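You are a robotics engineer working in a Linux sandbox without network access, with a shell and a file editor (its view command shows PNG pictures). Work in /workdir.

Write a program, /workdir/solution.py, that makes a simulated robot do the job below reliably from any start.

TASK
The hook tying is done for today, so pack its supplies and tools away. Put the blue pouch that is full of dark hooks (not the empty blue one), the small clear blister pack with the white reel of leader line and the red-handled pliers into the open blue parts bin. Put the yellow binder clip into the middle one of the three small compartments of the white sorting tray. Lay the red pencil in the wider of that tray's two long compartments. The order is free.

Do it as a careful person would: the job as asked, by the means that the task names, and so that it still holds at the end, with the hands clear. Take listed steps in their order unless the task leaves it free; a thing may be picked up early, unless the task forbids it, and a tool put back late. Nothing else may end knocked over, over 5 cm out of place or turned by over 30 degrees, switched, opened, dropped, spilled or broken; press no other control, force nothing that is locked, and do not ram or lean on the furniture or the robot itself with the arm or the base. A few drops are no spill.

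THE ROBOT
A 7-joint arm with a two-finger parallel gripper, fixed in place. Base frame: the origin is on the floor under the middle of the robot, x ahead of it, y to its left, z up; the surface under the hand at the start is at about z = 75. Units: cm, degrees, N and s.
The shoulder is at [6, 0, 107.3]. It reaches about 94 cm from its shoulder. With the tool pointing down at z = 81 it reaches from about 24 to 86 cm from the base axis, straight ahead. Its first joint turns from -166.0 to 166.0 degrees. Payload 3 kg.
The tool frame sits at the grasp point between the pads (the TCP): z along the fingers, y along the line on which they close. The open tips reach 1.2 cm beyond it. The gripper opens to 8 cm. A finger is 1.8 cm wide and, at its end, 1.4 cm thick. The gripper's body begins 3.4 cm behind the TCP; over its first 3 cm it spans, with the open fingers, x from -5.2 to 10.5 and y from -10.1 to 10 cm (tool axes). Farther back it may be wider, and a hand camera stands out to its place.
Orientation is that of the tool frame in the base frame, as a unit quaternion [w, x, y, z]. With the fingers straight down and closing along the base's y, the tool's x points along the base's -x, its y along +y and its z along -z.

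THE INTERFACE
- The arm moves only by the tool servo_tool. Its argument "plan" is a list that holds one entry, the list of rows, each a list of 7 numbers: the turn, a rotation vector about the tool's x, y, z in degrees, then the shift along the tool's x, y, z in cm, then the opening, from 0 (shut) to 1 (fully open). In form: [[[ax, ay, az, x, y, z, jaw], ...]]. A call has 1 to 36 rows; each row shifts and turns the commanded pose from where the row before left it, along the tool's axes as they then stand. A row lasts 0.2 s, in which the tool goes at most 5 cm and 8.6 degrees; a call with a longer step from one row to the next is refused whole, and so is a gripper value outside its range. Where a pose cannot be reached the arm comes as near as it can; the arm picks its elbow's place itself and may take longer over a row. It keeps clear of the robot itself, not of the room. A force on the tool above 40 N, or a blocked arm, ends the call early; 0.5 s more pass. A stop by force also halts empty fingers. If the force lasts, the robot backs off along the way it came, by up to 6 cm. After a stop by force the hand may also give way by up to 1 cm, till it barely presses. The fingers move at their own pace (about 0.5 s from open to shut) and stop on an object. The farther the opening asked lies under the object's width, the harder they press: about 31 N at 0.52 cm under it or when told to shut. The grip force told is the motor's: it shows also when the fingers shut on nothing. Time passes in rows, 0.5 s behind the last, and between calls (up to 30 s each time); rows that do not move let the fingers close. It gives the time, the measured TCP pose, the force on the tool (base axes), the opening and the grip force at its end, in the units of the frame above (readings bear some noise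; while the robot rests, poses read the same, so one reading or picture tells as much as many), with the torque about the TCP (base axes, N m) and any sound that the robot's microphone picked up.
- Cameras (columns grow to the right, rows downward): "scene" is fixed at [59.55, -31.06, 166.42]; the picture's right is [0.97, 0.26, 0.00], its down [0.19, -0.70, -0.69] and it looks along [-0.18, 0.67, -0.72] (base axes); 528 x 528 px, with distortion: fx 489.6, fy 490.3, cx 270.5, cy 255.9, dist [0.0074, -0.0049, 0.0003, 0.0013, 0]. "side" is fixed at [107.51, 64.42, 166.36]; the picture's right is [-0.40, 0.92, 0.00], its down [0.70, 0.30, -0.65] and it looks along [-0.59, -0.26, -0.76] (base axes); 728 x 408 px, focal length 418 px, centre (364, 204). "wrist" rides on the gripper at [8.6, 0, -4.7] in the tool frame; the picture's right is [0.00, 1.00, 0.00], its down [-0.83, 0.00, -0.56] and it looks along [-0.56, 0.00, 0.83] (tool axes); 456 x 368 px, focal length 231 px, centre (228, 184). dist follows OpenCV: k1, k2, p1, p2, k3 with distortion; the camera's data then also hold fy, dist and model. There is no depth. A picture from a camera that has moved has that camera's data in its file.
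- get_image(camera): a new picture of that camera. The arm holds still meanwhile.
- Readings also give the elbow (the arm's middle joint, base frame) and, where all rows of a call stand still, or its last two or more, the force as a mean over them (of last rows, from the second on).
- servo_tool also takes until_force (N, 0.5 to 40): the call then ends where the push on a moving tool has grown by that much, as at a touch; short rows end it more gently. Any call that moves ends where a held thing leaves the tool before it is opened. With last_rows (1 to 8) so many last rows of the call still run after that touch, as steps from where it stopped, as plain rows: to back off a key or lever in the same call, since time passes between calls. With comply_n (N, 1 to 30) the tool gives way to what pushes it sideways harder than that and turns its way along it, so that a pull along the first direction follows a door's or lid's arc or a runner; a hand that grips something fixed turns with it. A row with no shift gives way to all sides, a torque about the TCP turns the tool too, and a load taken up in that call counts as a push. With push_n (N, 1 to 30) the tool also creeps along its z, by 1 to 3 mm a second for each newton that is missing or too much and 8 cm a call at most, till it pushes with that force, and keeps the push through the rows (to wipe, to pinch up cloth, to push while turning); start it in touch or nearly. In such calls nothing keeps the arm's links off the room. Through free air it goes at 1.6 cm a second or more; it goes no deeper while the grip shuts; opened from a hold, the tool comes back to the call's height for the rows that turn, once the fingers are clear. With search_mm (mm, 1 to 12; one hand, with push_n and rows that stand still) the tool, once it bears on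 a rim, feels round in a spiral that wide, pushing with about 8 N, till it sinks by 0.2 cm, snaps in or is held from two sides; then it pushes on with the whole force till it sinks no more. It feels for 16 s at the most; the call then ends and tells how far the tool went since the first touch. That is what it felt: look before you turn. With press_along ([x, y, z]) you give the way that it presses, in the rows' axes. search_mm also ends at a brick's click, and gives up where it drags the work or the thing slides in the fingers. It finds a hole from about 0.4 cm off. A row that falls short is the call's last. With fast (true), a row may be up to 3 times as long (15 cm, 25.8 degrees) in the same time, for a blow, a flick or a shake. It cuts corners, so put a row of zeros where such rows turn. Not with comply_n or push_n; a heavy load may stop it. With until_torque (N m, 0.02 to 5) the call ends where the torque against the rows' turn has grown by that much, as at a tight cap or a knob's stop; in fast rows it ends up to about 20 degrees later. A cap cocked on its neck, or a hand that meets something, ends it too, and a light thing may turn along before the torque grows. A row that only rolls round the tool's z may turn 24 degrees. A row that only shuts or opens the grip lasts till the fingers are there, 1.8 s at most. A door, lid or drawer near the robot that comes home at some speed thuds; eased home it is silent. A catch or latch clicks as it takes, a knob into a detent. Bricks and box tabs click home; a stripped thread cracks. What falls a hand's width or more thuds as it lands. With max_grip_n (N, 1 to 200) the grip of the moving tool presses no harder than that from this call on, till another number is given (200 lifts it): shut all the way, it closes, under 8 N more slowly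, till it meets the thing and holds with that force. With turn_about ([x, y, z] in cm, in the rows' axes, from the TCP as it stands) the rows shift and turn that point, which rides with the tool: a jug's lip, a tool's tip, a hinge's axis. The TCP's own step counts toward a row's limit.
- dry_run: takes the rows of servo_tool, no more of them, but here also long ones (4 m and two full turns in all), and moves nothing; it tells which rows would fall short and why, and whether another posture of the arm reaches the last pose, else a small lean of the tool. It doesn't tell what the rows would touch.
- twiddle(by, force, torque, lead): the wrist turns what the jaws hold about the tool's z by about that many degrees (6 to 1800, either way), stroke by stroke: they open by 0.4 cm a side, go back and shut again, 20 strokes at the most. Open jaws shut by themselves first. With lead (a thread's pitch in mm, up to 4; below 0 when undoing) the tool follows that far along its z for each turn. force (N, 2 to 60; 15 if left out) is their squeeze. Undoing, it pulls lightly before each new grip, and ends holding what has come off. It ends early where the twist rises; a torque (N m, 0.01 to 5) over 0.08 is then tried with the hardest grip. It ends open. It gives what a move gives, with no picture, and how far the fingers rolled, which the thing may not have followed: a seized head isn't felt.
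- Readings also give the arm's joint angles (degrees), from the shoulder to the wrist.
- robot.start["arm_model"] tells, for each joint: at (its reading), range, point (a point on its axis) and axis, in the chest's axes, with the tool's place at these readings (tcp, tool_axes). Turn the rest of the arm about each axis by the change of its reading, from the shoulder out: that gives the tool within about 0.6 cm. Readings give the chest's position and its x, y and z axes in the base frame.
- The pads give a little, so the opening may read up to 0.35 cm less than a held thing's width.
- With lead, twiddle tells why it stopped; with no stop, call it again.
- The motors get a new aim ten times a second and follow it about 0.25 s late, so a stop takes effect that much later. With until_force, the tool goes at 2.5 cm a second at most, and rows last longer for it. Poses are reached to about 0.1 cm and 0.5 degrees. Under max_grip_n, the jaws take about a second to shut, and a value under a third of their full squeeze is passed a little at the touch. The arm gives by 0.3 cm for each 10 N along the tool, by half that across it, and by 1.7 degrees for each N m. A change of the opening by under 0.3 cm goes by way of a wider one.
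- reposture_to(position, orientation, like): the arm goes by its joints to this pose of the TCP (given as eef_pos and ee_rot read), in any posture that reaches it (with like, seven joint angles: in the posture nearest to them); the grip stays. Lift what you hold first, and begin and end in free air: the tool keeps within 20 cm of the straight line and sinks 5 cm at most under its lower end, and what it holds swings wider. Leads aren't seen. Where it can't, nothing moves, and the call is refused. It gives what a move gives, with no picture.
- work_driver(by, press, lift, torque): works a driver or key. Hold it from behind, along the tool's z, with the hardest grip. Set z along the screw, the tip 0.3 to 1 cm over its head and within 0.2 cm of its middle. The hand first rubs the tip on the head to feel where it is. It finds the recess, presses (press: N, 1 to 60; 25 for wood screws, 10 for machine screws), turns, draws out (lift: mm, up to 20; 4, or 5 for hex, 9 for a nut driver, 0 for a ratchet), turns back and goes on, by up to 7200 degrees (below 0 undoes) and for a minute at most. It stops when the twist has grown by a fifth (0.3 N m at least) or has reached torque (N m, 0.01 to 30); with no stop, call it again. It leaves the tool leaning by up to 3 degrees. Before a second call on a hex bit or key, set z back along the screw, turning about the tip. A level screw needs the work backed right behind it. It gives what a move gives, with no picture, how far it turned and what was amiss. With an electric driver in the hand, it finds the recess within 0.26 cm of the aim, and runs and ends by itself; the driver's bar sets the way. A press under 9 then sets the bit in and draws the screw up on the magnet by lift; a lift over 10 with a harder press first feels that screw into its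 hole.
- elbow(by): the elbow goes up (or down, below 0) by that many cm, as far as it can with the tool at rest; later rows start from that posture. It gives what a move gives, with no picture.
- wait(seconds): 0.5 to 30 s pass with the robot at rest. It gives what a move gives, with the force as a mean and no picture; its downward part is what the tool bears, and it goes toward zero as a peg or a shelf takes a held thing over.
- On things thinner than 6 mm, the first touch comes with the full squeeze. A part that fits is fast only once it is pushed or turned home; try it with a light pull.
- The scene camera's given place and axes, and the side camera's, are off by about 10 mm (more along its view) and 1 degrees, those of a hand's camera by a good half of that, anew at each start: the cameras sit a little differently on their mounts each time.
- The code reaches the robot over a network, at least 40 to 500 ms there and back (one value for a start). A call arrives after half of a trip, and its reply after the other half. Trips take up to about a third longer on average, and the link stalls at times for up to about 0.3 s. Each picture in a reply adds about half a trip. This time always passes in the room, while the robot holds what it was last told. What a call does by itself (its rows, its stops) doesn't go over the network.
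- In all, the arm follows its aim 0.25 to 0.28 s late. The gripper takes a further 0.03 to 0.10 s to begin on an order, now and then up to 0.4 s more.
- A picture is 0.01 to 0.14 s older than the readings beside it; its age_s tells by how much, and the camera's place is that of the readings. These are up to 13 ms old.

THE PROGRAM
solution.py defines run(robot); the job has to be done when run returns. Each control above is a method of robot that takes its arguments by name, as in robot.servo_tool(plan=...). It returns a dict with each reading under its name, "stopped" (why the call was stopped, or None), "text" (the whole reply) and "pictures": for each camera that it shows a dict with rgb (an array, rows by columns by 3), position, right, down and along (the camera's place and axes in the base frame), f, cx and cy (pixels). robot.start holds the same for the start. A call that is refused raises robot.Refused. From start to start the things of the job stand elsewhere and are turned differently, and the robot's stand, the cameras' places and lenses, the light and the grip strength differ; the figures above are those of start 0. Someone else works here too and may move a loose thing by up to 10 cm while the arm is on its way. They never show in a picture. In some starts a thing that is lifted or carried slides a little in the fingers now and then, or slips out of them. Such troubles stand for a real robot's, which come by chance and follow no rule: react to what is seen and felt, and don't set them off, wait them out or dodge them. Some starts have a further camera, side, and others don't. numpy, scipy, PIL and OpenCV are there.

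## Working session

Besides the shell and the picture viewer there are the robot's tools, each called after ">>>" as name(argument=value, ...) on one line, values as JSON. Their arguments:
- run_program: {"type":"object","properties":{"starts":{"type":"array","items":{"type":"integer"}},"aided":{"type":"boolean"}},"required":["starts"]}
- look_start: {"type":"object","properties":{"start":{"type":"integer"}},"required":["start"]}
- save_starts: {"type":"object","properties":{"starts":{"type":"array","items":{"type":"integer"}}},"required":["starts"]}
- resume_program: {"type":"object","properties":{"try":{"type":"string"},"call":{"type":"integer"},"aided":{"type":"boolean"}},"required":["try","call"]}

Start 0 reads:
time_s: 0.0
eef_pos: [9.74, 50.65, 115.77]
ee_rot: [0.0, 0.0, 1.0, 0.0]
ft_force: [0.4, 0.5, -0.8]
torque: [-0.01, 0.02, -0.02]
finger_gap: 7.98
finger_force: 0.0
joint angles: [69.3, -10.0, 15.3, 116.6, 2.7, 73.0, 83.6]
elbow: [4.65, 3.07, 139.95]
chest position: [-0.0, -0.0, 107.3]
chest axes: [[1.0, 0.0004, 0.0], [-0.0004, 1.0, 0.0], [0.0, 0.0, 1.0]]
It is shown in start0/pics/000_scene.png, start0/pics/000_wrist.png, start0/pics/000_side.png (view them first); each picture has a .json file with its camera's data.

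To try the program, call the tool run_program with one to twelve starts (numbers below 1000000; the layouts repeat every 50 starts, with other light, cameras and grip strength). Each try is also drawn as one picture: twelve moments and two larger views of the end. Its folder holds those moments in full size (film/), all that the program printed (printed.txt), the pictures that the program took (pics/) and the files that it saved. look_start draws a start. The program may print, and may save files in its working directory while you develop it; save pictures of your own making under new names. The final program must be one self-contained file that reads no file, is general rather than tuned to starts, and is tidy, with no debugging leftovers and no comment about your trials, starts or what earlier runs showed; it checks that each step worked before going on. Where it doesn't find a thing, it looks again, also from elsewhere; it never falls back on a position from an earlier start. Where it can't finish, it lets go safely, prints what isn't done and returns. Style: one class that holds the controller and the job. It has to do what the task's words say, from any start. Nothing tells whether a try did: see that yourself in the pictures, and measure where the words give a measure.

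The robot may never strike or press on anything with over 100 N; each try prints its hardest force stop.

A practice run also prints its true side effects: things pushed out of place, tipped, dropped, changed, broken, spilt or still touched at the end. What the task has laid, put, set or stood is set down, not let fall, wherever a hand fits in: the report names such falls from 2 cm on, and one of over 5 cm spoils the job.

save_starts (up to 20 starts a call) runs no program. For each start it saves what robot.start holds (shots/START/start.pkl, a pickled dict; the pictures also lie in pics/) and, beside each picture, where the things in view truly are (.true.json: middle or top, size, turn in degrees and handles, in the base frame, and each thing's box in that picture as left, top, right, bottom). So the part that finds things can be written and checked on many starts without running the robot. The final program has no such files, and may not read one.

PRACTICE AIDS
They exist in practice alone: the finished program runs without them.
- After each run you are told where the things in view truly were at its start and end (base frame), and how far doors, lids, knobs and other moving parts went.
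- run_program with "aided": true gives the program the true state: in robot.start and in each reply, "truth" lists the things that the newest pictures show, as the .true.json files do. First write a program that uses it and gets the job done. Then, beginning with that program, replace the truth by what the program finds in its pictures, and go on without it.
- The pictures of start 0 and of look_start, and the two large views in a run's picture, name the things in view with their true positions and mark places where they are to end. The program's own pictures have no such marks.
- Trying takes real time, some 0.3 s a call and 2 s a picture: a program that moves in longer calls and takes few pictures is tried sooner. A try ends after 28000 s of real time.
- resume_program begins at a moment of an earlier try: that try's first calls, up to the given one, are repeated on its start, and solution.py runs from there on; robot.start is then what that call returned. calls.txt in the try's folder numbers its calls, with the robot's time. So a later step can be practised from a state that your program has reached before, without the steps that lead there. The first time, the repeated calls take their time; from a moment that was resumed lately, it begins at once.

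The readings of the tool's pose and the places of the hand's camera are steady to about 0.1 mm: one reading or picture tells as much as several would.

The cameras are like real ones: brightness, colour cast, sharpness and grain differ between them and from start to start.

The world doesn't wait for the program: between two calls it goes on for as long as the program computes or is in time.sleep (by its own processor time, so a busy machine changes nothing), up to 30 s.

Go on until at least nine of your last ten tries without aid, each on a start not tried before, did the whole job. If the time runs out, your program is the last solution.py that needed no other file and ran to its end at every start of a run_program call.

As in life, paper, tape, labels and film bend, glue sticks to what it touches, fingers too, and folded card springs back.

```bash
cd /workdir; ls -laR . | head -50; for f in start0/pics/*.json; do echo $f; cat $f; echo; done; nproc; free -g; python3 -V; pip list 2>/dev/null
```

```text
.:
total 16
drwxr-xr-x  4 agent agent 4096 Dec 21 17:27 .
drwxr-xr-x 22 root  root  4096 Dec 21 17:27 ..
drwxr-xr-x  2 agent agent 4096 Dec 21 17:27 pics
drwxr-xr-x  3 agent agent 4096 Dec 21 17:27 start0

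./pics:
total 8
drwxr-xr-x 2 agent agent 4096 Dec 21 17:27 .
drwxr-xr-x 4 agent agent 4096 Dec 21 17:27 ..

./start0:
total 12
drwxr-xr-x 3 agent agent 4096 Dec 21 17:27 .
drwxr-xr-x 4 agent agent 4096 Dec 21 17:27 ..
drwxr-xr-x 2 agent agent 4096 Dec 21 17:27 pics

./start0/pics:
total 1000
drwxr-xr-x 2 agent agent   4096 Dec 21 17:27 .
drwxr-xr-x 3 agent agent   4096 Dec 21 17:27 ..
-rw-r--r-- 1 agent agent    273 Jan  1  1970 000_scene.json
-rw-r--r-- 1 agent agent 359752 Jan  1  1970 000_scene.png
-rw-r--r-- 1 agent agent    196 Jan  1  1970 000_side.json
-rw-r--r-- 1 agent agent 385719 Jan  1  1970 000_side.png
-rw-r--r-- 1 agent agent    191 Jan  1  1970 000_wrist.json
-rw-r--r-- 1 agent agent 250292 Jan  1  1970 000_wrist.png
start0/pics/000_scene.json
{"position": [59.55, -31.06, 166.42], "right": [0.9662, 0.2579, 0.0], "down": [0.1866, -0.6991, -0.6902], "along": [-0.178, 0.6669, -0.7236], "f": 489.6, "cx": 270.5, "cy": 255.9, "fy": 490.3, "dist": [0.0074, -0.0049, 0.0003, 0.0013, 0], "model": "radial", "age_s": 0.061}
start0/pics/000_side.json
{"position": [107.51, 64.42, 166.36], "right": [-0.3997, 0.9167, 0.0], "down": [0.6985, 0.3046, -0.6476], "along": [-0.5936, -0.2588, -0.762], "f": 417.7, "cx": 364.0, "cy": 204.0, "age_s": 0.099}
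start0/pics/000_wrist.json
{"position": [1.21, 50.7, 120.55], "right": [-0.0016, 1.0, 0.0004], "down": [0.8276, 0.0011, 0.5613], "along": [0.5613, 0.0012, -0.8276], "f": 230.9, "cx": 228.0, "cy": 184.0, "age_s": 0.032}
2
               total        used        free      shared  buff/cache   available
Mem:               3           0           3           0           0           3
Swap:              0           0           0
Python 3.13.15
```

View /workdir/start0/pics/000_scene.png

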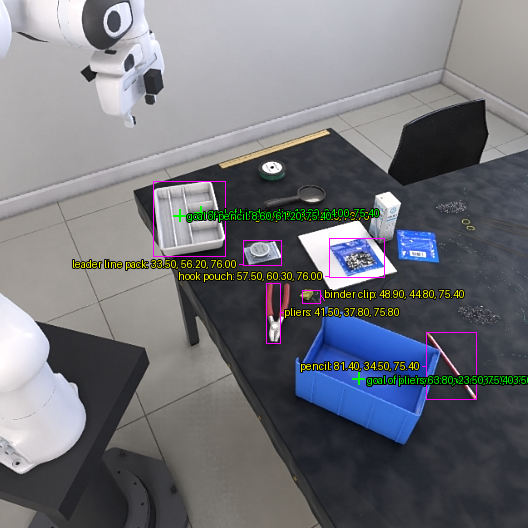

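View /workdir/start0/pics/000_wrist.png

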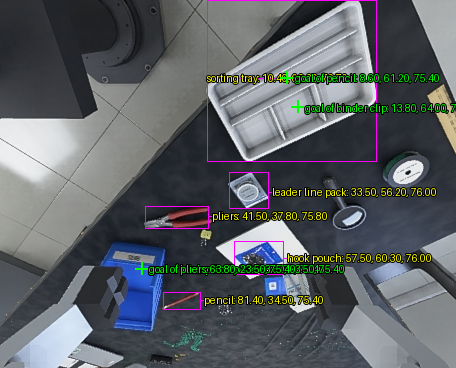

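View /workdir/start0/pics/000_side.png

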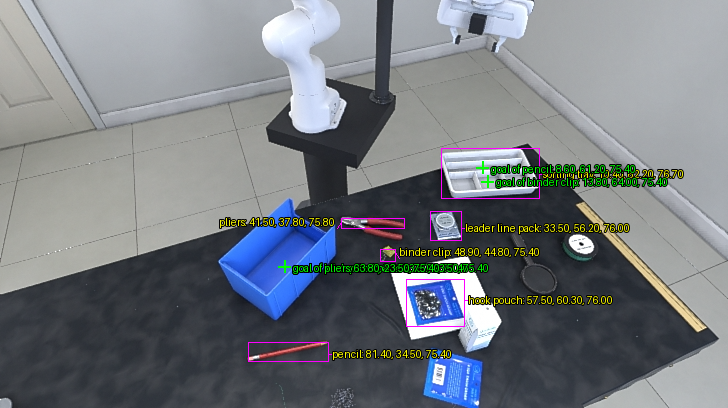

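>>> save_starts(starts=[0,1,2,3,4,5,6,7,8,9,10,11,12,13,14,15,16,17,18,19])

```text
shots/0: start.pkl, pics/000_scene.true.json, pics/000_wrist.true.json, pics/000_side.true.json
shots/1: start.pkl, pics/000_scene.true.json, pics/000_wrist.true.json, pics/000_side.true.json
shots/2: start.pkl, pics/000_scene.true.json, pics/000_wrist.true.json, pics/000_side.true.json
shots/3: start.pkl, pics/000_scene.true.json, pics/000_wrist.true.json, pics/000_side.true.json
shots/4: start.pkl, pics/000_scene.true.json, pics/000_wrist.true.json, pics/000_side.true.json
shots/5: start.pkl, pics/000_scene.true.json, pics/000_wrist.true.json, pics/000_side.true.json
shots/6: start.pkl, pics/000_scene.true.json, pics/000_wrist.true.json, pics/000_side.true.json
shots/7: start.pkl, pics/000_scene.true.json, pics/000_wrist.true.json, pics/000_side.true.json
shots/8: start.pkl, pics/000_scene.true.json, pics/000_wrist.true.json, pics/000_side.true.json
shots/9: start.pkl, pics/000_scene.true.json, pics/000_wrist.true.json, pics/000_side.true.json
shots/10: start.pkl, pics/000_scene.true.json, pics/000_wrist.true.json, pics/000_side.true.json
shots/11: start.pkl, pics/000_scene.true.json, pics/000_wrist.true.json, pics/000_side.true.json
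shots/12: start.pkl, pics/000_scene.true.json, pics/000_wrist.true.json, pics/000_side.true.json
shots/13: start.pkl, pics/000_scene.true.json, pics/000_wrist.true.json, pics/000_side.true.json
shots/14: start.pkl, pics/000_scene.true.json, pics/000_wrist.true.json, pics/000_side.true.json
shots/15: start.pkl, pics/000_scene.true.json, pics/000_wrist.true.json, pics/000_side.true.json
shots/16: start.pkl, pics/000_scene.true.json, pics/000_wrist.true.json, pics/000_side.true.json
shots/17: start.pkl, pics/000_scene.true.json, pics/000_wrist.true.json, pics/000_side.true.json
shots/18: start.pkl, pics/000_scene.true.json, pics/000_wrist.true.json, pics/000_side.true.json
shots/19: start.pkl, pics/000_scene.true.json, pics/000_wrist.true.json, pics/000_side.true.json
```

```bash
cd /workdir; ls -R shots/0; for f in shots/0/pics/*.true.json; do echo $f; cat $f; echo; done; python3 -c "
import pickle
s=pickle.load(open('shots/0/start.pkl','rb'))
for k,v in s.items():
    if k=='pictures':
        for c,p in v.items(): print(c,{a:(b if a!='rgb' else b.shape) for a,b in p.items()})
    else: print(k,v)
"
```

```text
shots/0:
pics
start.pkl

shots/0/pics:
000_scene.json
000_scene.png
000_scene.true.json
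000_side.json
000_side.png
000_side.true.json
000_wrist.json
000_wrist.png
000_wrist.true.json
shots/0/pics/000_scene.true.json
{"time_s": 0.0, "things": [{"name": "hook pouch", "centre": [57.5, 60.3, 76.0], "corners": [[58.6, 68.0, 76.1], [50.0, 62.2, 76.1], [56.4, 52.8, 76.1], [64.9, 58.6, 76.1]], "top_z": 76.5, "box": [329, 238, 384, 277]}, {"name": "blue bin", "top": [63.8, 23.5, 75.4], "size": [13.6, 22.1], "yaw": -102.0}, {"name": "leader line pack", "centre": [33.5, 56.2, 76.0], "size": [6.2, 8.8, 1.9], "yaw": 123.0, "tilt": 0, "foot_top_z": [75.0, 76.9], "box": [243, 240, 281, 265]}, {"name": "binder clip", "centre": [48.9, 44.8, 75.4], "size": [4.3, 2.5, 1.9], "yaw": -18.0, "tilt": 15, "foot_top_z": [73.9, 76.8], "box": [302, 290, 320, 303]}, {"name": "rig tray", "top": [13.8, 64.0, 75.4], "size": [7.1, 6.6], "yaw": 119.0}, {"name": "pliers", "centre": [41.5, 37.8, 75.8], "size": [17.3, 4.0, 1.6], "yaw": -79.0, "tilt": 1, "foot_top_z": [74.8, 76.7], "handles": [[41.4, 41.9, 75.7]], "box": [266, 283, 280, 343]}, {"name": "pencil", "centre": [81.4, 34.5, 75.4], "size": [17.2, 0.8, 0.8], "yaw": 126.0, "tilt": 0, "foot_top_z": [75.0, 75.8], "box": [426, 332, 476, 399]}, {"name": "rig tray", "top": [8.6, 61.2, 75.4], "size": [23.2, 3.2], "yaw": 119.0}, {"name": "sorting tray", "centre": [10.4, 62.2, 76.7], "size": [26.0, 17.0, 3.5], "yaw": 119.0, "tilt": 0, "foot_top_z": [75.0, 78.5], "box": [153, 181, 225, 256]}]}
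shots/0/pics/000_side.true.json
{"time_s": 0.0, "things": [{"name": "hook pouch", "centre": [57.5, 60.3, 76.0], "corners": [[58.6, 68.0, 76.1], [50.0, 62.2, 76.1], [56.4, 52.8, 76.1], [64.9, 58.6, 76.1]], "top_z": 76.5, "box": [406, 279, 464, 326]}, {"name": "blue bin", "top": [63.8, 23.5, 75.4], "size": [13.6, 22.1], "yaw": -102.0}, {"name": "leader line pack", "centre": [33.5, 56.2, 76.0], "size": [6.2, 8.8, 1.9], "yaw": 123.0, "tilt": 0, "foot_top_z": [75.0, 76.9], "box": [430, 211, 461, 240]}, {"name": "binder clip", "centre": [48.9, 44.8, 75.4], "size": [4.3, 2.5, 1.9], "yaw": -18.0, "tilt": 15, "foot_top_z": [73.9, 76.8], "box": [380, 249, 395, 261]}, {"name": "rig tray", "top": [13.8, 64.0, 75.4], "size": [7.1, 6.6], "yaw": 119.0}, {"name": "pliers", "centre": [41.5, 37.8, 75.8], "size": [17.3, 4.0, 1.6], "yaw": -79.0, "tilt": 1, "foot_top_z": [74.8, 76.7], "handles": [[41.4, 41.9, 75.7]], "box": [341, 218, 404, 228]}, {"name": "pencil", "centre": [81.4, 34.5, 75.4], "size": [17.2, 0.8, 0.8], "yaw": 126.0, "tilt": 0, "foot_top_z": [75.0, 75.8], "box": [248, 342, 328, 361]}, {"name": "rig tray", "top": [8.6, 61.2, 75.4], "size": [23.2, 3.2], "yaw": 119.0}, {"name": "sorting tray", "centre": [10.4, 62.2, 76.7], "size": [26.0, 17.0, 3.5], "yaw": 119.0, "tilt": 0, "foot_top_z": [75.0, 78.5], "box": [441, 148, 539, 198]}]}
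shots/0/pics/000_wrist.true.json
{"time_s": 0.0, "things": [{"name": "hook pouch", "centre": [57.5, 60.3, 76.0], "corners": [[58.6, 68.0, 76.1], [50.0, 62.2, 76.1], [56.4, 52.8, 76.1], [64.9, 58.6, 76.1]], "top_z": 76.5, "box": [234, 241, 283, 274]}, {"name": "blue bin", "top": [63.8, 23.5, 75.4], "size": [13.6, 22.1], "yaw": -102.0}, {"name": "leader line pack", "centre": [33.5, 56.2, 76.0], "size": [6.2, 8.8, 1.9], "yaw": 123.0, "tilt": 0, "foot_top_z": [75.0, 76.9], "box": [229, 172, 268, 208]}, {"name": "binder clip", "centre": [48.9, 44.8, 75.4], "size": [4.3, 2.5, 1.9], "yaw": -18.0, "tilt": 15, "foot_top_z": [73.9, 76.8]}, {"name": "rig tray", "top": [13.8, 64.0, 75.4], "size": [7.1, 6.6], "yaw": 119.0}, {"name": "pliers", "centre": [41.5, 37.8, 75.8], "size": [17.3, 4.0, 1.6], "yaw": -79.0, "tilt": 1, "foot_top_z": [74.8, 76.7], "handles": [[41.4, 41.9, 75.7]], "box": [145, 206, 208, 228]}, {"name": "pencil", "centre": [81.4, 34.5, 75.4], "size": [17.2, 0.8, 0.8], "yaw": 126.0, "tilt": 0, "foot_top_z": [75.0, 75.8], "box": [163, 292, 200, 309]}, {"name": "rig tray", "top": [8.6, 61.2, 75.4], "size": [23.2, 3.2], "yaw": 119.0}, {"name": "sorting tray", "centre": [10.4, 62.2, 76.7], "size": [26.0, 17.0, 3.5], "yaw": 119.0, "tilt": 0, "foot_top_z": [75.0, 78.5], "box": [207, 0, 376, 161]}]}
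stopped None
text time_s: 0.0
eef_pos: [9.74, 50.65, 115.77]
ee_rot: [0.0, 0.0, 1.0, 0.0]
ft_force: [0.4, 0.5, -0.8]
torque: [-0.01, 0.02, -0.02]
finger_gap: 7.98
finger_force: 0.0
joint angles: [69.3, -10.0, 15.3, 116.6, 2.7, 73.0, 83.6]
elbow: [4.65, 3.07, 139.95]
chest position: [-0.0, -0.0, 107.3]
chest axes: [[1.0, 0.0004, 0.0], [-0.0004, 1.0, 0.0], [0.0, 0.0, 1.0]]
time_s 0.0
eef_pos [9.74, 50.65, 115.77]
ee_rot [0.0, 0.0, 1.0, 0.0]
ft_force [0.4, 0.5, -0.8]
torque [-0.01, 0.02, -0.02]
finger_gap 7.98
finger_force 0.0
joint angles [69.3, -10.0, 15.3, 116.6, 2.7, 73.0, 83.6]
elbow [4.65, 3.07, 139.95]
chest position [-0.0, -0.0, 107.3]
chest axes [[1.0, 0.0004, 0.0], [-0.0004, 1.0, 0.0], [0.0, 0.0, 1.0]]
scene {'position': array([ 59.55, -31.06, 166.42]), 'right': array([0.9662, 0.2579, 0.    ]), 'down': array([ 0.1866, -0.6991, -0.6902]), 'along': array([-0.178 ,  0.6669, -0.7236]), 'f': 489.6, 'cx': 270.5, 'cy': 255.9, 'fy': 490.3, 'dist': array([ 0.0074, -0.0049,  0.0003,  0.0013,  0.    ]), 'model': 'radial', 'age_s': 0.061, 'rgb': (528, 528, 3)}
wrist {'position': array([  1.21,  50.7 , 120.55]), 'right': array([-1.6e-03,  1.0e+00,  4.0e-04]), 'down': array([0.8276, 0.0011, 0.5613]), 'along': array([ 0.5613,  0.0012, -0.8276]), 'f': 230.9, 'cx': 228.0, 'cy': 184.0, 'age_s': 0.032, 'rgb': (368, 456, 3)}
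side {'position': array([107.51,  64.42, 166.36]), 'right': array([-0.3997,  0.9167,  0.    ]), 'down': array([ 0.6985,  0.3046, -0.6476]), 'along': array([-0.5936, -0.2588, -0.762 ]), 'f': 417.7, 'cx': 364.0, 'cy': 204.0, 'age_s': 0.099, 'rgb': (408, 728, 3)}
arm_model {'at': [69.31, -9.97, 15.3, 116.62, 2.74, 73.03, 83.57], 'range': [[-164.0, 164.0], [-99.0, 99.0], [-164.0, 164.0], [6.0, 174.0], [-164.0, 164.0], [-33.0, 179.0], [-209.0, 119.0]], 'point': [[6.0, 0.0, 0.0], [6.0, 0.0, 0.0], [4.07, -5.12, 31.12], [4.8, 2.98, 32.5], [8.78, 41.91, 29.17], [8.78, 41.91, 29.17], [9.76, 50.66, 18.47]], 'axis': [[0.0, 0.0, 1.0], [-0.9355, 0.3533, 0.0], [-0.0612, -0.162, 0.9849], [-0.9942, 0.0977, -0.0457], [0.1068, 0.9505, -0.2919], [-0.9938, 0.1116, 0.0], [0.0, 0.0, -1.0]], 'slides': [False, False, False, False, False, False, False], 'tcp': [9.76, 50.66, 8.47], 'tool_axes': [[-1.0, -0.0003, 0.0], [-0.0003, 1.0, 0.0], [0.0, 0.0, -1.0]]}
```

```bash
cd /workdir; mkdir -p dev; cat > dev/mont.py <<'E'
import sys, cv2, numpy as np
def mont(files, cols, out, scale=1.0, labels=None):
    ims=[cv2.imread(f) if isinstance(f,str) else f for f in files]
    ims=[cv2.resize(i,None,fx=scale,fy=scale,interpolation=cv2.INTER_CUBIC if scale>1 else cv2.INTER_AREA) for i in ims]
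    h=max(i.shape[0] for i in ims); w=max(i.shape[1] for i in ims)
    rows=(len(ims)+cols-1)//cols
    M=np.zeros((rows*h,cols*w,3),np.uint8)
    for k,i in enumerate(ims):
        i=i.copy()
        if labels: cv2.putText(i,str(labels[k]),(3,15),0,0.5,(0,255,255),1)
        M[k//cols*h:k//cols*h+i.shape[0],k%cols*w:k%cols*w+i.shape[1]]=i
    cv2.imwrite(out,M)
E
python3 -c "
import sys; sys.path.insert(0,'dev')
from mont import mont
mont([f'shots/{i}/pics/000_scene.png' for i in range(0,9)],3,'dev/a.png',labels=list(range(0,9)))
mont([f'shots/{i}/pics/000_scene.png' for i in range(9,18)],3,'dev/b.png',labels=list(range(9,18)))
mont([f'shots/{i}/pics/000_wrist.png' for i in range(0,12)],3,'dev/c.png',labels=list(range(0,12)))
"
python3 -c "
import pickle,json,glob
for i in range(20):
    s=pickle.load(open(f'shots/{i}/start.pkl','rb'))
    print(i,s['eef_pos'],s['ee_rot'],s['chest position'],{c:(p['rgb'].shape[:2],p['f']) for c,p in s['pictures'].items()})
    T={}
    for f in glob.glob(f'shots/{i}/pics/*.true.json'):
        for t in json.load(open(f))['things']:
            T[t['name']+str(t.get('size') if t['name']=='rig tray' else '')]=t
    for k,t in sorted(T.items()): print('    ',k,t.get('centre',t.get('top')),t.get('size'),t.get('yaw'),t.get('tilt'),t.get('foot_top_z',t.get('top_z')))
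"
```

```text
0 [9.74, 50.65, 115.77] [0.0, 0.0, 1.0, 0.0] [-0.0, -0.0, 107.3] {'scene': ((528, 528), 489.6), 'wrist': ((368, 456), 230.9), 'side': ((408, 728), 417.7)}
     binder clip [48.9, 44.8, 75.4] [4.3, 2.5, 1.9] -18.0 15 [73.9, 76.8]
     blue bin [63.8, 23.5, 75.4] [13.6, 22.1] -102.0 None None
     hook pouch [57.5, 60.3, 76.0] None None None 76.5
     leader line pack [33.5, 56.2, 76.0] [6.2, 8.8, 1.9] 123.0 0 [75.0, 76.9]
     pencil [81.4, 34.5, 75.4] [17.2, 0.8, 0.8] 126.0 0 [75.0, 75.8]
     pliers [41.5, 37.8, 75.8] [17.3, 4.0, 1.6] -79.0 1 [74.8, 76.7]
     rig tray[23.2, 3.2] [8.6, 61.2, 75.4] [23.2, 3.2] 119.0 None None
     rig tray[7.1, 6.6] [13.8, 64.0, 75.4] [7.1, 6.6] 119.0 None None
     sorting tray [10.4, 62.2, 76.7] [26.0, 17.0, 3.5] 119.0 0 [75.0, 78.5]
1 [11.96, 35.77, 109.49] [0.0, 0.0, 1.0, 0.0] [-0.02, 0.01, 107.29] {'scene': ((528, 528), 478.3), 'wrist': ((368, 456), 230.9), 'side': ((408, 728), 377.2)}
     binder clip [15.9, 49.8, 75.4] [4.3, 2.5, 1.9] -85.0 15 [73.9, 76.8]
     blue bin [80.1, 11.7, 75.4] [13.6, 22.1] 2.0 None None
     clip jaw [15.9, 50.8, 75.9] None None None None
     hook pouch [61.1, 56.7, 76.0] None None None 76.5
     leader line pack [40.2, 29.1, 76.0] [6.2, 8.8, 1.9] -142.0 0 [75.0, 76.9]
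     pencil [66.5, 32.7, 75.4] [17.2, 0.8, 0.8] 135.0 0 [75.0, 75.8]
     pliers [56.9, 19.9, 75.8] [17.3, 4.0, 1.6] -102.0 1 [74.8, 76.7]
     rig tray[23.2, 3.2] [25.6, 62.2, 75.4] [23.2, 3.2] -40.0 None None
     rig tray[7.1, 6.6] [21.8, 57.7, 75.4] [7.1, 6.6] -40.0 None None
     sorting tray [24.3, 60.6, 76.7] [26.0, 17.0, 3.5] -40.0 0 [75.0, 78.5]
2 [43.22, 13.53, 113.13] [0.0, 0.0, 1.0, 0.0] [-0.01, 0.0, 107.28] {'scene': ((528, 528), 472.7), 'wrist': ((368, 456), 230.9), 'side': ((408, 728), 342.7)}
     binder clip [34.8, 29.7, 75.4] [4.3, 2.5, 1.9] 23.0 15 [73.9, 76.8]
     blue bin [59.0, 5.4, 75.4] [13.6, 22.1] 40.0 None None
     clip jaw [33.9, 29.3, 75.9] None None None None
     hook pouch [54.0, 56.7, 76.0] None None None 76.5
     leader line pack [19.5, 39.0, 76.0] [6.2, 8.8, 1.9] 7.0 0 [75.0, 76.9]
     parts bin [59.0, 5.4, 81.2] [15.0, 23.5, 12.5] 40.0 0 [75.0, 87.5]
     pencil [73.2, 20.0, 75.4] [17.2, 0.8, 0.8] -110.0 0 [75.0, 75.8]
     pliers [47.4, 36.2, 75.8] [17.3, 4.0, 1.6] 173.0 1 [74.8, 76.7]
     rig tray[23.2, 3.2] [9.1, 62.3, 75.4] [23.2, 3.2] 7.0 None None
     rig tray[7.1, 6.6] [9.9, 56.4, 75.4] [7.1, 6.6] 7.0 None None
3 [2.18, 53.62, 115.07] [0.0, 0.0, 1.0, 0.0] [-0.01, 0.0, 107.31] {'scene': ((528, 528), 455.1), 'wrist': ((368, 456), 230.9), 'side': ((408, 728), 374.3)}
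     binder clip [29.3, 39.6, 75.4] [4.3, 2.5, 1.9] -80.0 15 [73.9, 76.8]
     blue bin [59.5, 9.9, 75.4] [13.6, 22.1] -149.0 None None
     hook pouch [57.5, 53.2, 76.0] None None None 76.5
     leader line pack [38.0, 48.0, 76.0] [6.2, 8.8, 1.9] 132.0 0 [75.0, 76.9]
     pencil [75.7, 37.4, 75.4] [17.2, 0.8, 0.8] -165.0 0 [75.0, 75.8]
     pliers [46.8, 32.4, 75.8] [17.3, 4.0, 1.6] -36.0 1 [74.8, 76.7]
     rig tray[23.2, 3.2] [15.9, 56.8, 75.4] [23.2, 3.2] -119.0 None None
     rig tray[7.1, 6.6] [10.7, 59.6, 75.4] [7.1, 6.6] -119.0 None None
     sorting tray [14.0, 57.8, 76.7] [26.0, 17.0, 3.5] -119.0 0 [75.0, 78.5]
4 [36.41, 25.15, 118.92] [0.0, 0.0, 1.0, 0.0] [-0.0, 0.01, 107.3] {'scene': ((528, 528), 464.8), 'wrist': ((368, 456), 230.9), 'side': ((408, 728), 560.5)}
     binder clip [34.0, 26.1, 75.4] [4.3, 2.5, 1.9] 135.0 15 [73.9, 76.8]
     blue bin [84.1, 9.0, 75.4] [13.6, 22.1] 9.0 None None
     clip jaw [34.7, 25.4, 75.9] None None None None
     hook pouch [57.5, 53.2, 76.0] None None None 76.5
     leader line pack [42.4, 42.7, 76.0] [6.2, 8.8, 1.9] -82.0 0 [75.0, 76.9]
     pencil [62.4, 37.4, 75.5] [17.2, 0.8, 0.8] 57.0 1 [75.0, 76.0]
     pliers [54.1, 15.9, 75.8] [17.3, 4.0, 1.6] -19.0 1 [74.8, 76.7]
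     rig tray[23.2, 3.2] [12.9, 56.9, 75.4] [23.2, 3.2] 127.0 None None
     rig tray[7.1, 6.6] [17.6, 60.5, 75.4] [7.1, 6.6] 127.0 None None
5 [8.94, 41.65, 117.41] [0.0, 0.0, 1.0, 0.0] [-0.0, 0.0, 107.31] {'scene': ((528, 528), 436.9), 'wrist': ((368, 456), 230.9), 'side': ((408, 728), 459.2)}
     binder clip [24.3, 47.0, 75.4] [4.3, 2.5, 1.9] 3.0 15 [73.9, 76.8]
     blue bin [77.5, 11.2, 75.4] [13.6, 22.1] 97.0 None None
     clip jaw [23.3, 47.0, 75.9] None None None None
     hook pouch [54.0, 56.7, 76.0] None None None 76.5
     leader line pack [31.5, 52.6, 76.0] [6.2, 8.8, 1.9] -120.0 0 [75.0, 76.9]
     pencil [69.7, 49.9, 75.4] [17.2, 0.8, 0.8] -146.0 0 [75.0, 75.8]
     pliers [35.1, 32.8, 75.8] [17.3, 4.0, 1.6] -164.0 1 [74.8, 76.7]
     rig tray[23.2, 3.2] [7.0, 59.7, 75.4] [23.2, 3.2] -51.0 None None
     rig tray[7.1, 6.6] [2.4, 55.9, 75.4] [7.1, 6.6] -51.0 None None
     sorting tray [5.3, 58.3, 76.7] [26.0, 17.0, 3.5] -51.0 0 [75.0, 78.5]
6 [33.33, 35.26, 112.48] [0.0, 0.0, 1.0, 0.0] [0.0, -0.01, 107.3] {'scene': ((528, 528), 584.8), 'wrist': ((368, 456), 230.9), 'side': ((408, 728), 357.9)}
     binder clip [29.3, 39.5, 75.4] [4.3, 2.5, 1.9] -159.0 15 [73.9, 76.8]
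     blue bin [60.8, 6.9, 75.4] [13.6, 22.1] -23.0 None None
     clip jaw [30.2, 39.9, 75.9] None None None None
     hook pouch [50.5, 60.3, 76.0] None None None 76.5
     leader line pack [29.5, 57.6, 76.0] [6.2, 8.8, 1.9] -132.0 0 [75.0, 76.9]
     pencil [57.6, 36.2, 75.4] [17.2, 0.8, 0.8] -62.0 0 [75.0, 75.8]
     pliers [36.8, 28.7, 75.8] [17.3, 4.0, 1.6] -1.0 1 [74.8, 76.7]
     rig tray[23.2, 3.2] [4.4, 67.0, 75.4] [23.2, 3.2] 149.0 None None
     rig tray[7.1, 6.6] [7.5, 72.1, 75.4] [7.1, 6.6] 149.0 None None
7 [13.88, 44.83, 117.78] [0.0, 0.0, 1.0, 0.0] [0.0, 0.02, 107.29] {'scene': ((528, 528), 463.8), 'wrist': ((368, 456), 230.9), 'side': ((408, 728), 478.4)}
     binder clip [23.3, 34.3, 75.4] [4.3, 2.5, 1.9] 71.0 15 [73.9, 76.8]
     blue bin [57.6, 9.9, 75.4] [13.6, 22.1] -80.0 None None
     clip jaw [23.0, 33.3, 75.9] None None None None
     hook pouch [54.0, 56.8, 76.0] None None None 76.5
     leader line pack [33.7, 52.0, 76.0] [6.2, 8.8, 1.9] -129.0 0 [75.0, 76.9]
     pencil [77.3, 33.3, 75.4] [17.2, 0.8, 0.8] -47.0 0 [75.0, 75.8]
     pliers [33.4, 32.6, 75.8] [17.3, 4.0, 1.6] -114.0 1 [74.8, 76.7]
     rig tray[23.2, 3.2] [7.0, 62.4, 75.4] [23.2, 3.2] 95.0 None None
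     rig tray[7.1, 6.6] [12.9, 62.9, 75.4] [7.1, 6.6] 95.0 None None
8 [27.25, 40.13, 114.19] [0.0, 0.0, 1.0, 0.0] [0.01, -0.0, 107.3] {'scene': ((528, 528), 514.8), 'wrist': ((368, 456), 230.9), 'side': ((408, 728), 375.3)}
     binder clip [25.4, 54.6, 75.4] [4.3, 2.5, 1.9] -82.0 15 [73.9, 76.8]
     blue bin [56.6, 4.6, 75.4] [13.6, 22.1] -74.0 None None
     clip jaw [25.3, 55.6, 75.9] None None None None
     hook pouch [50.5, 53.2, 76.0] None None None 76.5
     leader line pack [42.5, 37.8, 76.0] [6.2, 8.8, 1.9] 134.0 0 [75.0, 76.9]
     pencil [68.9, 41.8, 75.4] [17.2, 0.8, 0.8] -53.0 0 [75.0, 75.8]
     pliers [25.7, 32.3, 75.8] [17.3, 4.0, 1.6] -134.0 1 [74.8, 76.7]
     rig tray[23.2, 3.2] [6.2, 57.2, 75.4] [23.2, 3.2] -139.0 None None
     rig tray[7.1, 6.6] [2.3, 61.7, 75.4] [7.1, 6.6] -139.0 None None
9 [36.46, 16.32, 116.22] [0.0, 0.0, 1.0, 0.0] [-0.01, 0.01, 107.31] {'scene': ((528, 528), 444.7), 'wrist': ((368, 456), 230.9), 'side': ((408, 728), 460.9)}
     binder clip [50.2, 43.1, 75.4] [4.3, 2.5, 1.9] -140.0 15 [73.9, 76.8]
     blue bin [61.8, 11.9, 75.4] [13.6, 22.1] 33.0 None None
     hook pouch [61.1, 56.7, 76.0] None None None 76.5
     leader line pack [25.5, 45.1, 76.0] [6.2, 8.8, 1.9] 155.0 0 [75.0, 76.9]
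     parts bin [61.8, 11.9, 81.2] [15.0, 23.5, 12.5] 33.0 0 [75.0, 87.5]
     pencil [65.9, 39.3, 75.4] [17.2, 0.8, 0.8] -136.0 0 [75.0, 75.8]
     pliers [41.9, 29.0, 75.8] [17.3, 4.0, 1.6] 69.0 1 [74.8, 76.7]
     rig tray[23.2, 3.2] [12.0, 61.3, 75.4] [23.2, 3.2] -47.0 None None
     rig tray[7.1, 6.6] [7.7, 57.2, 75.4] [7.1, 6.6] -47.0 None None
10 [28.62, 42.75, 114.74] [0.0, 0.0, 1.0, 0.0] [-0.02, 0.01, 107.29] {'scene': ((528, 528), 507.5), 'wrist': ((368, 456), 230.9), 'side': ((408, 728), 509.9)}
     binder clip [10.9, 49.7, 75.4] [4.3, 2.5, 1.9] 120.0 15 [73.9, 76.8]
     blue bin [68.7, 13.5, 75.4] [13.6, 22.1] -62.0 None None
     clip jaw [11.4, 48.8, 75.9] None None None None
     hook pouch [50.5, 60.3, 76.0] None None None 76.5
     leader line pack [23.9, 52.7, 76.0] [6.2, 8.8, 1.9] -90.0 0 [75.0, 76.9]
     pencil [67.4, 52.6, 75.4] [17.2, 0.8, 0.8] -146.0 0 [75.0, 75.8]
     pliers [30.6, 42.1, 75.8] [17.3, 4.0, 1.6] 46.0 1 [74.8, 76.7]
     rig tray[23.2, 3.2] [3.4, 69.7, 75.4] [23.2, 3.2] 141.0 None None
     rig tray[7.1, 6.6] [7.1, 74.3, 75.4] [7.1, 6.6] 141.0 None None
11 [15.6, 45.52, 110.09] [0.0, 0.0, 1.0, 0.0] [-0.01, 0.0, 107.29] {'scene': ((528, 528), 503.6), 'wrist': ((368, 456), 230.9), 'side': ((408, 728), 464.5)}
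     binder clip [35.5, 49.3, 75.4] [4.3, 2.5, 1.9] 14.0 15 [73.9, 76.8]
     blue bin [72.1, 19.8, 75.4] [13.6, 22.1] 122.0 None None
     clip jaw [34.5, 49.0, 75.9] None None None None
     hook pouch [50.5, 60.3, 76.0] None None None 76.5
     leader line pack [24.7, 50.4, 76.0] [6.2, 8.8, 1.9] -62.0 0 [75.0, 76.9]
     pencil [58.3, 46.2, 75.4] [17.2, 0.8, 0.8] 51.0 0 [75.0, 75.8]
     pliers [30.0, 36.3, 75.8] [17.3, 4.0, 1.6] -170.0 1 [74.8, 76.7]
     rig tray[23.2, 3.2] [4.4, 63.1, 75.4] [23.2, 3.2] 106.0 None None
     rig tray[7.1, 6.6] [10.1, 64.8, 75.4] [7.1, 6.6] 106.0 None None
     sorting tray [6.4, 63.7, 76.7] [26.0, 17.0, 3.5] 106.0 0 [75.0, 78.5]
12 [46.07, -16.1, 118.85] [0.0, 0.0, 1.0, 0.0] [0.02, -0.01, 107.31] {'scene': ((528, 528), 494.8), 'wrist': ((368, 456), 230.9), 'side': ((408, 728), 351.7)}
     binder clip [43.4, -26.1, 75.4] [4.3, 2.5, 1.9] -11.0 15 [73.9, 76.8]
     clip jaw [42.4, -25.9, 75.9] None None None None
     hook pouch [56.8, -54.0, 76.0] None None None 76.5
     leader line pack [47.5, -34.6, 76.0] [6.2, 8.8, 1.9] -42.0 0 [75.0, 76.9]
     pencil [54.8, -70.6, 75.4] [17.2, 0.8, 0.8] 132.0 0 [75.0, 75.8]
     pliers [28.5, -45.2, 75.8] [17.3, 4.0, 1.6] -49.0 1 [74.8, 76.7]
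     rig tray[23.2, 3.2] [59.9, -6.3, 75.4] [23.2, 3.2] 51.0 None None
     rig tray[7.1, 6.6] [64.5, -10.0, 75.4] [7.1, 6.6] 51.0 None None
13 [13.24, 39.83, 109.58] [0.0, 0.0, 1.0, 0.0] [0.02, -0.01, 107.31] {'scene': ((528, 528), 537.0), 'wrist': ((368, 456), 230.9), 'side': ((408, 728), 560.5)}
     binder clip [44.8, 46.1, 75.4] [4.3, 2.5, 1.9] 159.0 15 [73.9, 76.8]
     blue bin [75.9, 9.6, 75.4] [13.6, 22.1] -68.0 None None
     hook pouch [57.5, 53.2, 76.0] None None None 76.5
     leader line pack [29.6, 44.7, 76.0] [6.2, 8.8, 1.9] -147.0 0 [75.0, 76.9]
     pencil [77.4, 46.4, 75.4] [17.2, 0.8, 0.8] 79.0 0 [75.0, 75.8]
     pliers [33.0, 27.4, 75.8] [17.3, 4.0, 1.6] -30.0 1 [74.8, 76.7]
     rig tray[23.2, 3.2] [14.3, 56.3, 75.4] [23.2, 3.2] -147.0 None None
     rig tray[7.1, 6.6] [11.1, 61.3, 75.4] [7.1, 6.6] -147.0 None None
     sorting tray [13.2, 58.1, 76.7] [26.0, 17.0, 3.5] -147.0 0 [75.0, 78.5]
14 [44.93, 27.0, 117.77] [0.0, 0.0, 1.0, 0.0] [0.01, -0.01, 107.3] {'scene': ((528, 528), 555.2), 'wrist': ((368, 456), 230.9), 'side': ((408, 728), 527.7)}
     binder clip [31.6, 36.8, 75.4] [4.3, 2.5, 1.9] 100.0 15 [73.9, 76.8]
     blue bin [70.1, 17.5, 75.4] [13.6, 22.1] -51.0 None None
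     clip jaw [31.8, 35.8, 75.9] None None None None
     hook pouch [54.0, 63.8, 76.0] None None None 76.5
     leader line pack [35.1, 59.5, 76.0] [6.2, 8.8, 1.9] 39.0 0 [75.0, 76.9]
     pencil [58.1, 32.6, 75.4] [17.2, 0.8, 0.8] -4.0 0 [75.0, 75.8]
     pliers [42.4, 27.6, 75.8] [17.3, 4.0, 1.6] -48.0 1 [74.8, 76.7]
     rig tray[23.2, 3.2] [11.1, 62.8, 75.4] [23.2, 3.2] -136.0 None None
     rig tray[7.1, 6.6] [7.0, 67.1, 75.4] [7.1, 6.6] -136.0 None None
15 [40.0, 9.21, 108.74] [0.0, 0.0, 1.0, 0.0] [0.02, -0.01, 107.29] {'scene': ((528, 528), 523.3), 'wrist': ((368, 456), 230.9), 'side': ((408, 728), 465.7)}
     binder clip [36.9, 23.5, 75.4] [4.3, 2.5, 1.9] -157.0 15 [73.9, 76.8]
     blue bin [61.3, 10.5, 75.4] [13.6, 22.1] -109.0 None None
     clip jaw [37.8, 23.9, 75.9] None None None None
     hook pouch [57.5, 53.2, 76.0] None None None 76.5
     leader line pack [27.1, 39.8, 76.0] [6.2, 8.8, 1.9] 49.0 0 [75.0, 76.9]
     parts bin [61.3, 10.5, 81.2] [15.0, 23.5, 12.5] -109.0 0 [75.0, 87.5]
     pencil [83.2, 25.8, 75.4] [17.2, 0.8, 0.8] -12.0 0 [75.0, 75.8]
     pliers [43.0, 30.3, 75.8] [17.3, 4.0, 1.6] 147.0 1 [74.8, 76.7]
     rig tray[23.2, 3.2] [12.2, 52.9, 75.4] [23.2, 3.2] 140.0 None None
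     rig tray[7.1, 6.6] [16.0, 57.5, 75.4] [7.1, 6.6] 140.0 None None
16 [49.94, -0.73, 116.77] [0.0, 0.0, 1.0, 0.0] [-0.0, 0.0, 107.29] {'scene': ((528, 528), 464.9), 'wrist': ((368, 456), 230.9), 'side': ((408, 728), 425.2)}
     binder clip [32.6, 20.8, 75.4] [4.3, 2.5, 1.9] 56.0 15 [73.9, 76.8]
     blue bin [66.6, 9.1, 75.4] [13.6, 22.1] 135.0 None None
     hook pouch [54.0, 49.7, 76.0] None None None 76.5
     leader line pack [35.8, 42.2, 76.0] [6.2, 8.8, 1.9] -152.0 0 [75.0, 76.9]
     parts bin [66.6, 9.1, 81.2] [15.0, 23.5, 12.5] 135.0 0 [75.0, 87.5]
     pencil [68.9, 40.2, 75.4] [17.2, 0.8, 0.8] -68.0 0 [75.0, 75.8]
     pliers [46.6, 26.4, 75.8] [17.3, 4.0, 1.6] 45.0 1 [74.8, 76.7]
     rig tray[23.2, 3.2] [14.7, 50.4, 75.4] [23.2, 3.2] -97.0 None None
     rig tray[7.1, 6.6] [8.8, 51.1, 75.4] [7.1, 6.6] -97.0 None None
17 [25.42, 45.08, 108.77] [0.0, 0.0, 1.0, 0.0] [-0.01, 0.0, 107.29] {'scene': ((528, 528), 524.5), 'wrist': ((368, 456), 230.9), 'side': ((408, 728), 402.2)}
     blue bin [54.7, 35.1, 75.4] [13.6, 22.1] 153.0 None None
     clip jaw [12.2, 55.7, 75.9] None None None None
     hook pouch [54.0, 63.8, 76.0] None None None 76.5
     leader line pack [25.6, 61.4, 76.0] [6.2, 8.8, 1.9] 12.0 0 [75.0, 76.9]
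     parts bin [54.7, 35.1, 81.2] [15.0, 23.5, 12.5] 153.0 0 [75.0, 87.5]
     pencil [71.6, 48.6, 75.4] [17.2, 0.8, 0.8] 159.0 0 [75.0, 75.8]
     pliers [39.0, 42.8, 75.8] [17.3, 4.0, 1.6] -123.0 1 [74.8, 76.7]
     rig tray[23.2, 3.2] [5.5, 70.7, 75.4] [23.2, 3.2] -153.0 None None
     rig tray[7.1, 6.6] [2.8, 75.9, 75.4] [7.1, 6.6] -153.0 None None
18 [48.01, 21.33, 110.65] [0.0, 0.0, 1.0, 0.0] [-0.0, 0.0, 107.3] {'scene': ((528, 528), 444.4), 'wrist': ((368, 456), 230.9), 'side': ((408, 728), 371.5)}
     binder clip [36.9, 64.1, 75.4] [4.3, 2.5, 1.9] -13.0 15 [73.9, 76.8]
     blue bin [67.0, 3.7, 75.4] [13.6, 22.1] 55.0 None None
     hook pouch [57.5, 60.3, 76.0] None None None 76.5
     leader line pack [34.5, 32.7, 76.0] [6.2, 8.8, 1.9] 155.0 0 [75.0, 76.9]
     parts bin [67.0, 3.7, 81.2] [15.0, 23.5, 12.5] 55.0 0 [75.0, 87.5]
     pencil [64.3, 47.9, 75.6] [17.2, 0.8, 0.8] -165.0 2 [75.0, 76.3]
     pliers [38.6, 43.9, 75.8] [17.3, 4.0, 1.6] 143.0 1 [74.8, 76.7]
     rig tray[23.2, 3.2] [10.6, 69.2, 75.4] [23.2, 3.2] 29.0 None None
     rig tray[7.1, 6.6] [13.5, 64.1, 75.4] [7.1, 6.6] 29.0 None None
19 [38.9, 13.1, 111.98] [0.0, 0.0, 1.0, 0.0] [-0.02, 0.0, 107.31] {'scene': ((528, 528), 486.2), 'wrist': ((368, 456), 230.9), 'side': ((408, 728), 490.7)}
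     binder clip [40.4, 40.4, 75.4] [4.3, 2.5, 1.9] -180.0 15 [73.9, 76.8]
     blue bin [77.6, 16.9, 75.4] [13.6, 22.1] -134.0 None None
     hook pouch [57.5, 53.2, 76.0] None None None 76.5
     leader line pack [35.4, 27.3, 76.0] [6.2, 8.8, 1.9] 13.0 0 [75.0, 76.9]
     pencil [62.4, 36.8, 75.4] [17.2, 0.8, 0.8] -160.0 0 [75.0, 75.8]
     pliers [48.8, 25.1, 75.8] [17.3, 4.0, 1.6] -137.0 1 [74.8, 76.7]
     rig tray[23.2, 3.2] [18.2, 59.9, 75.4] [23.2, 3.2] -56.0 None None
     rig tray[7.1, 6.6] [13.3, 56.6, 75.4] [7.1, 6.6] -56.0 None None
```

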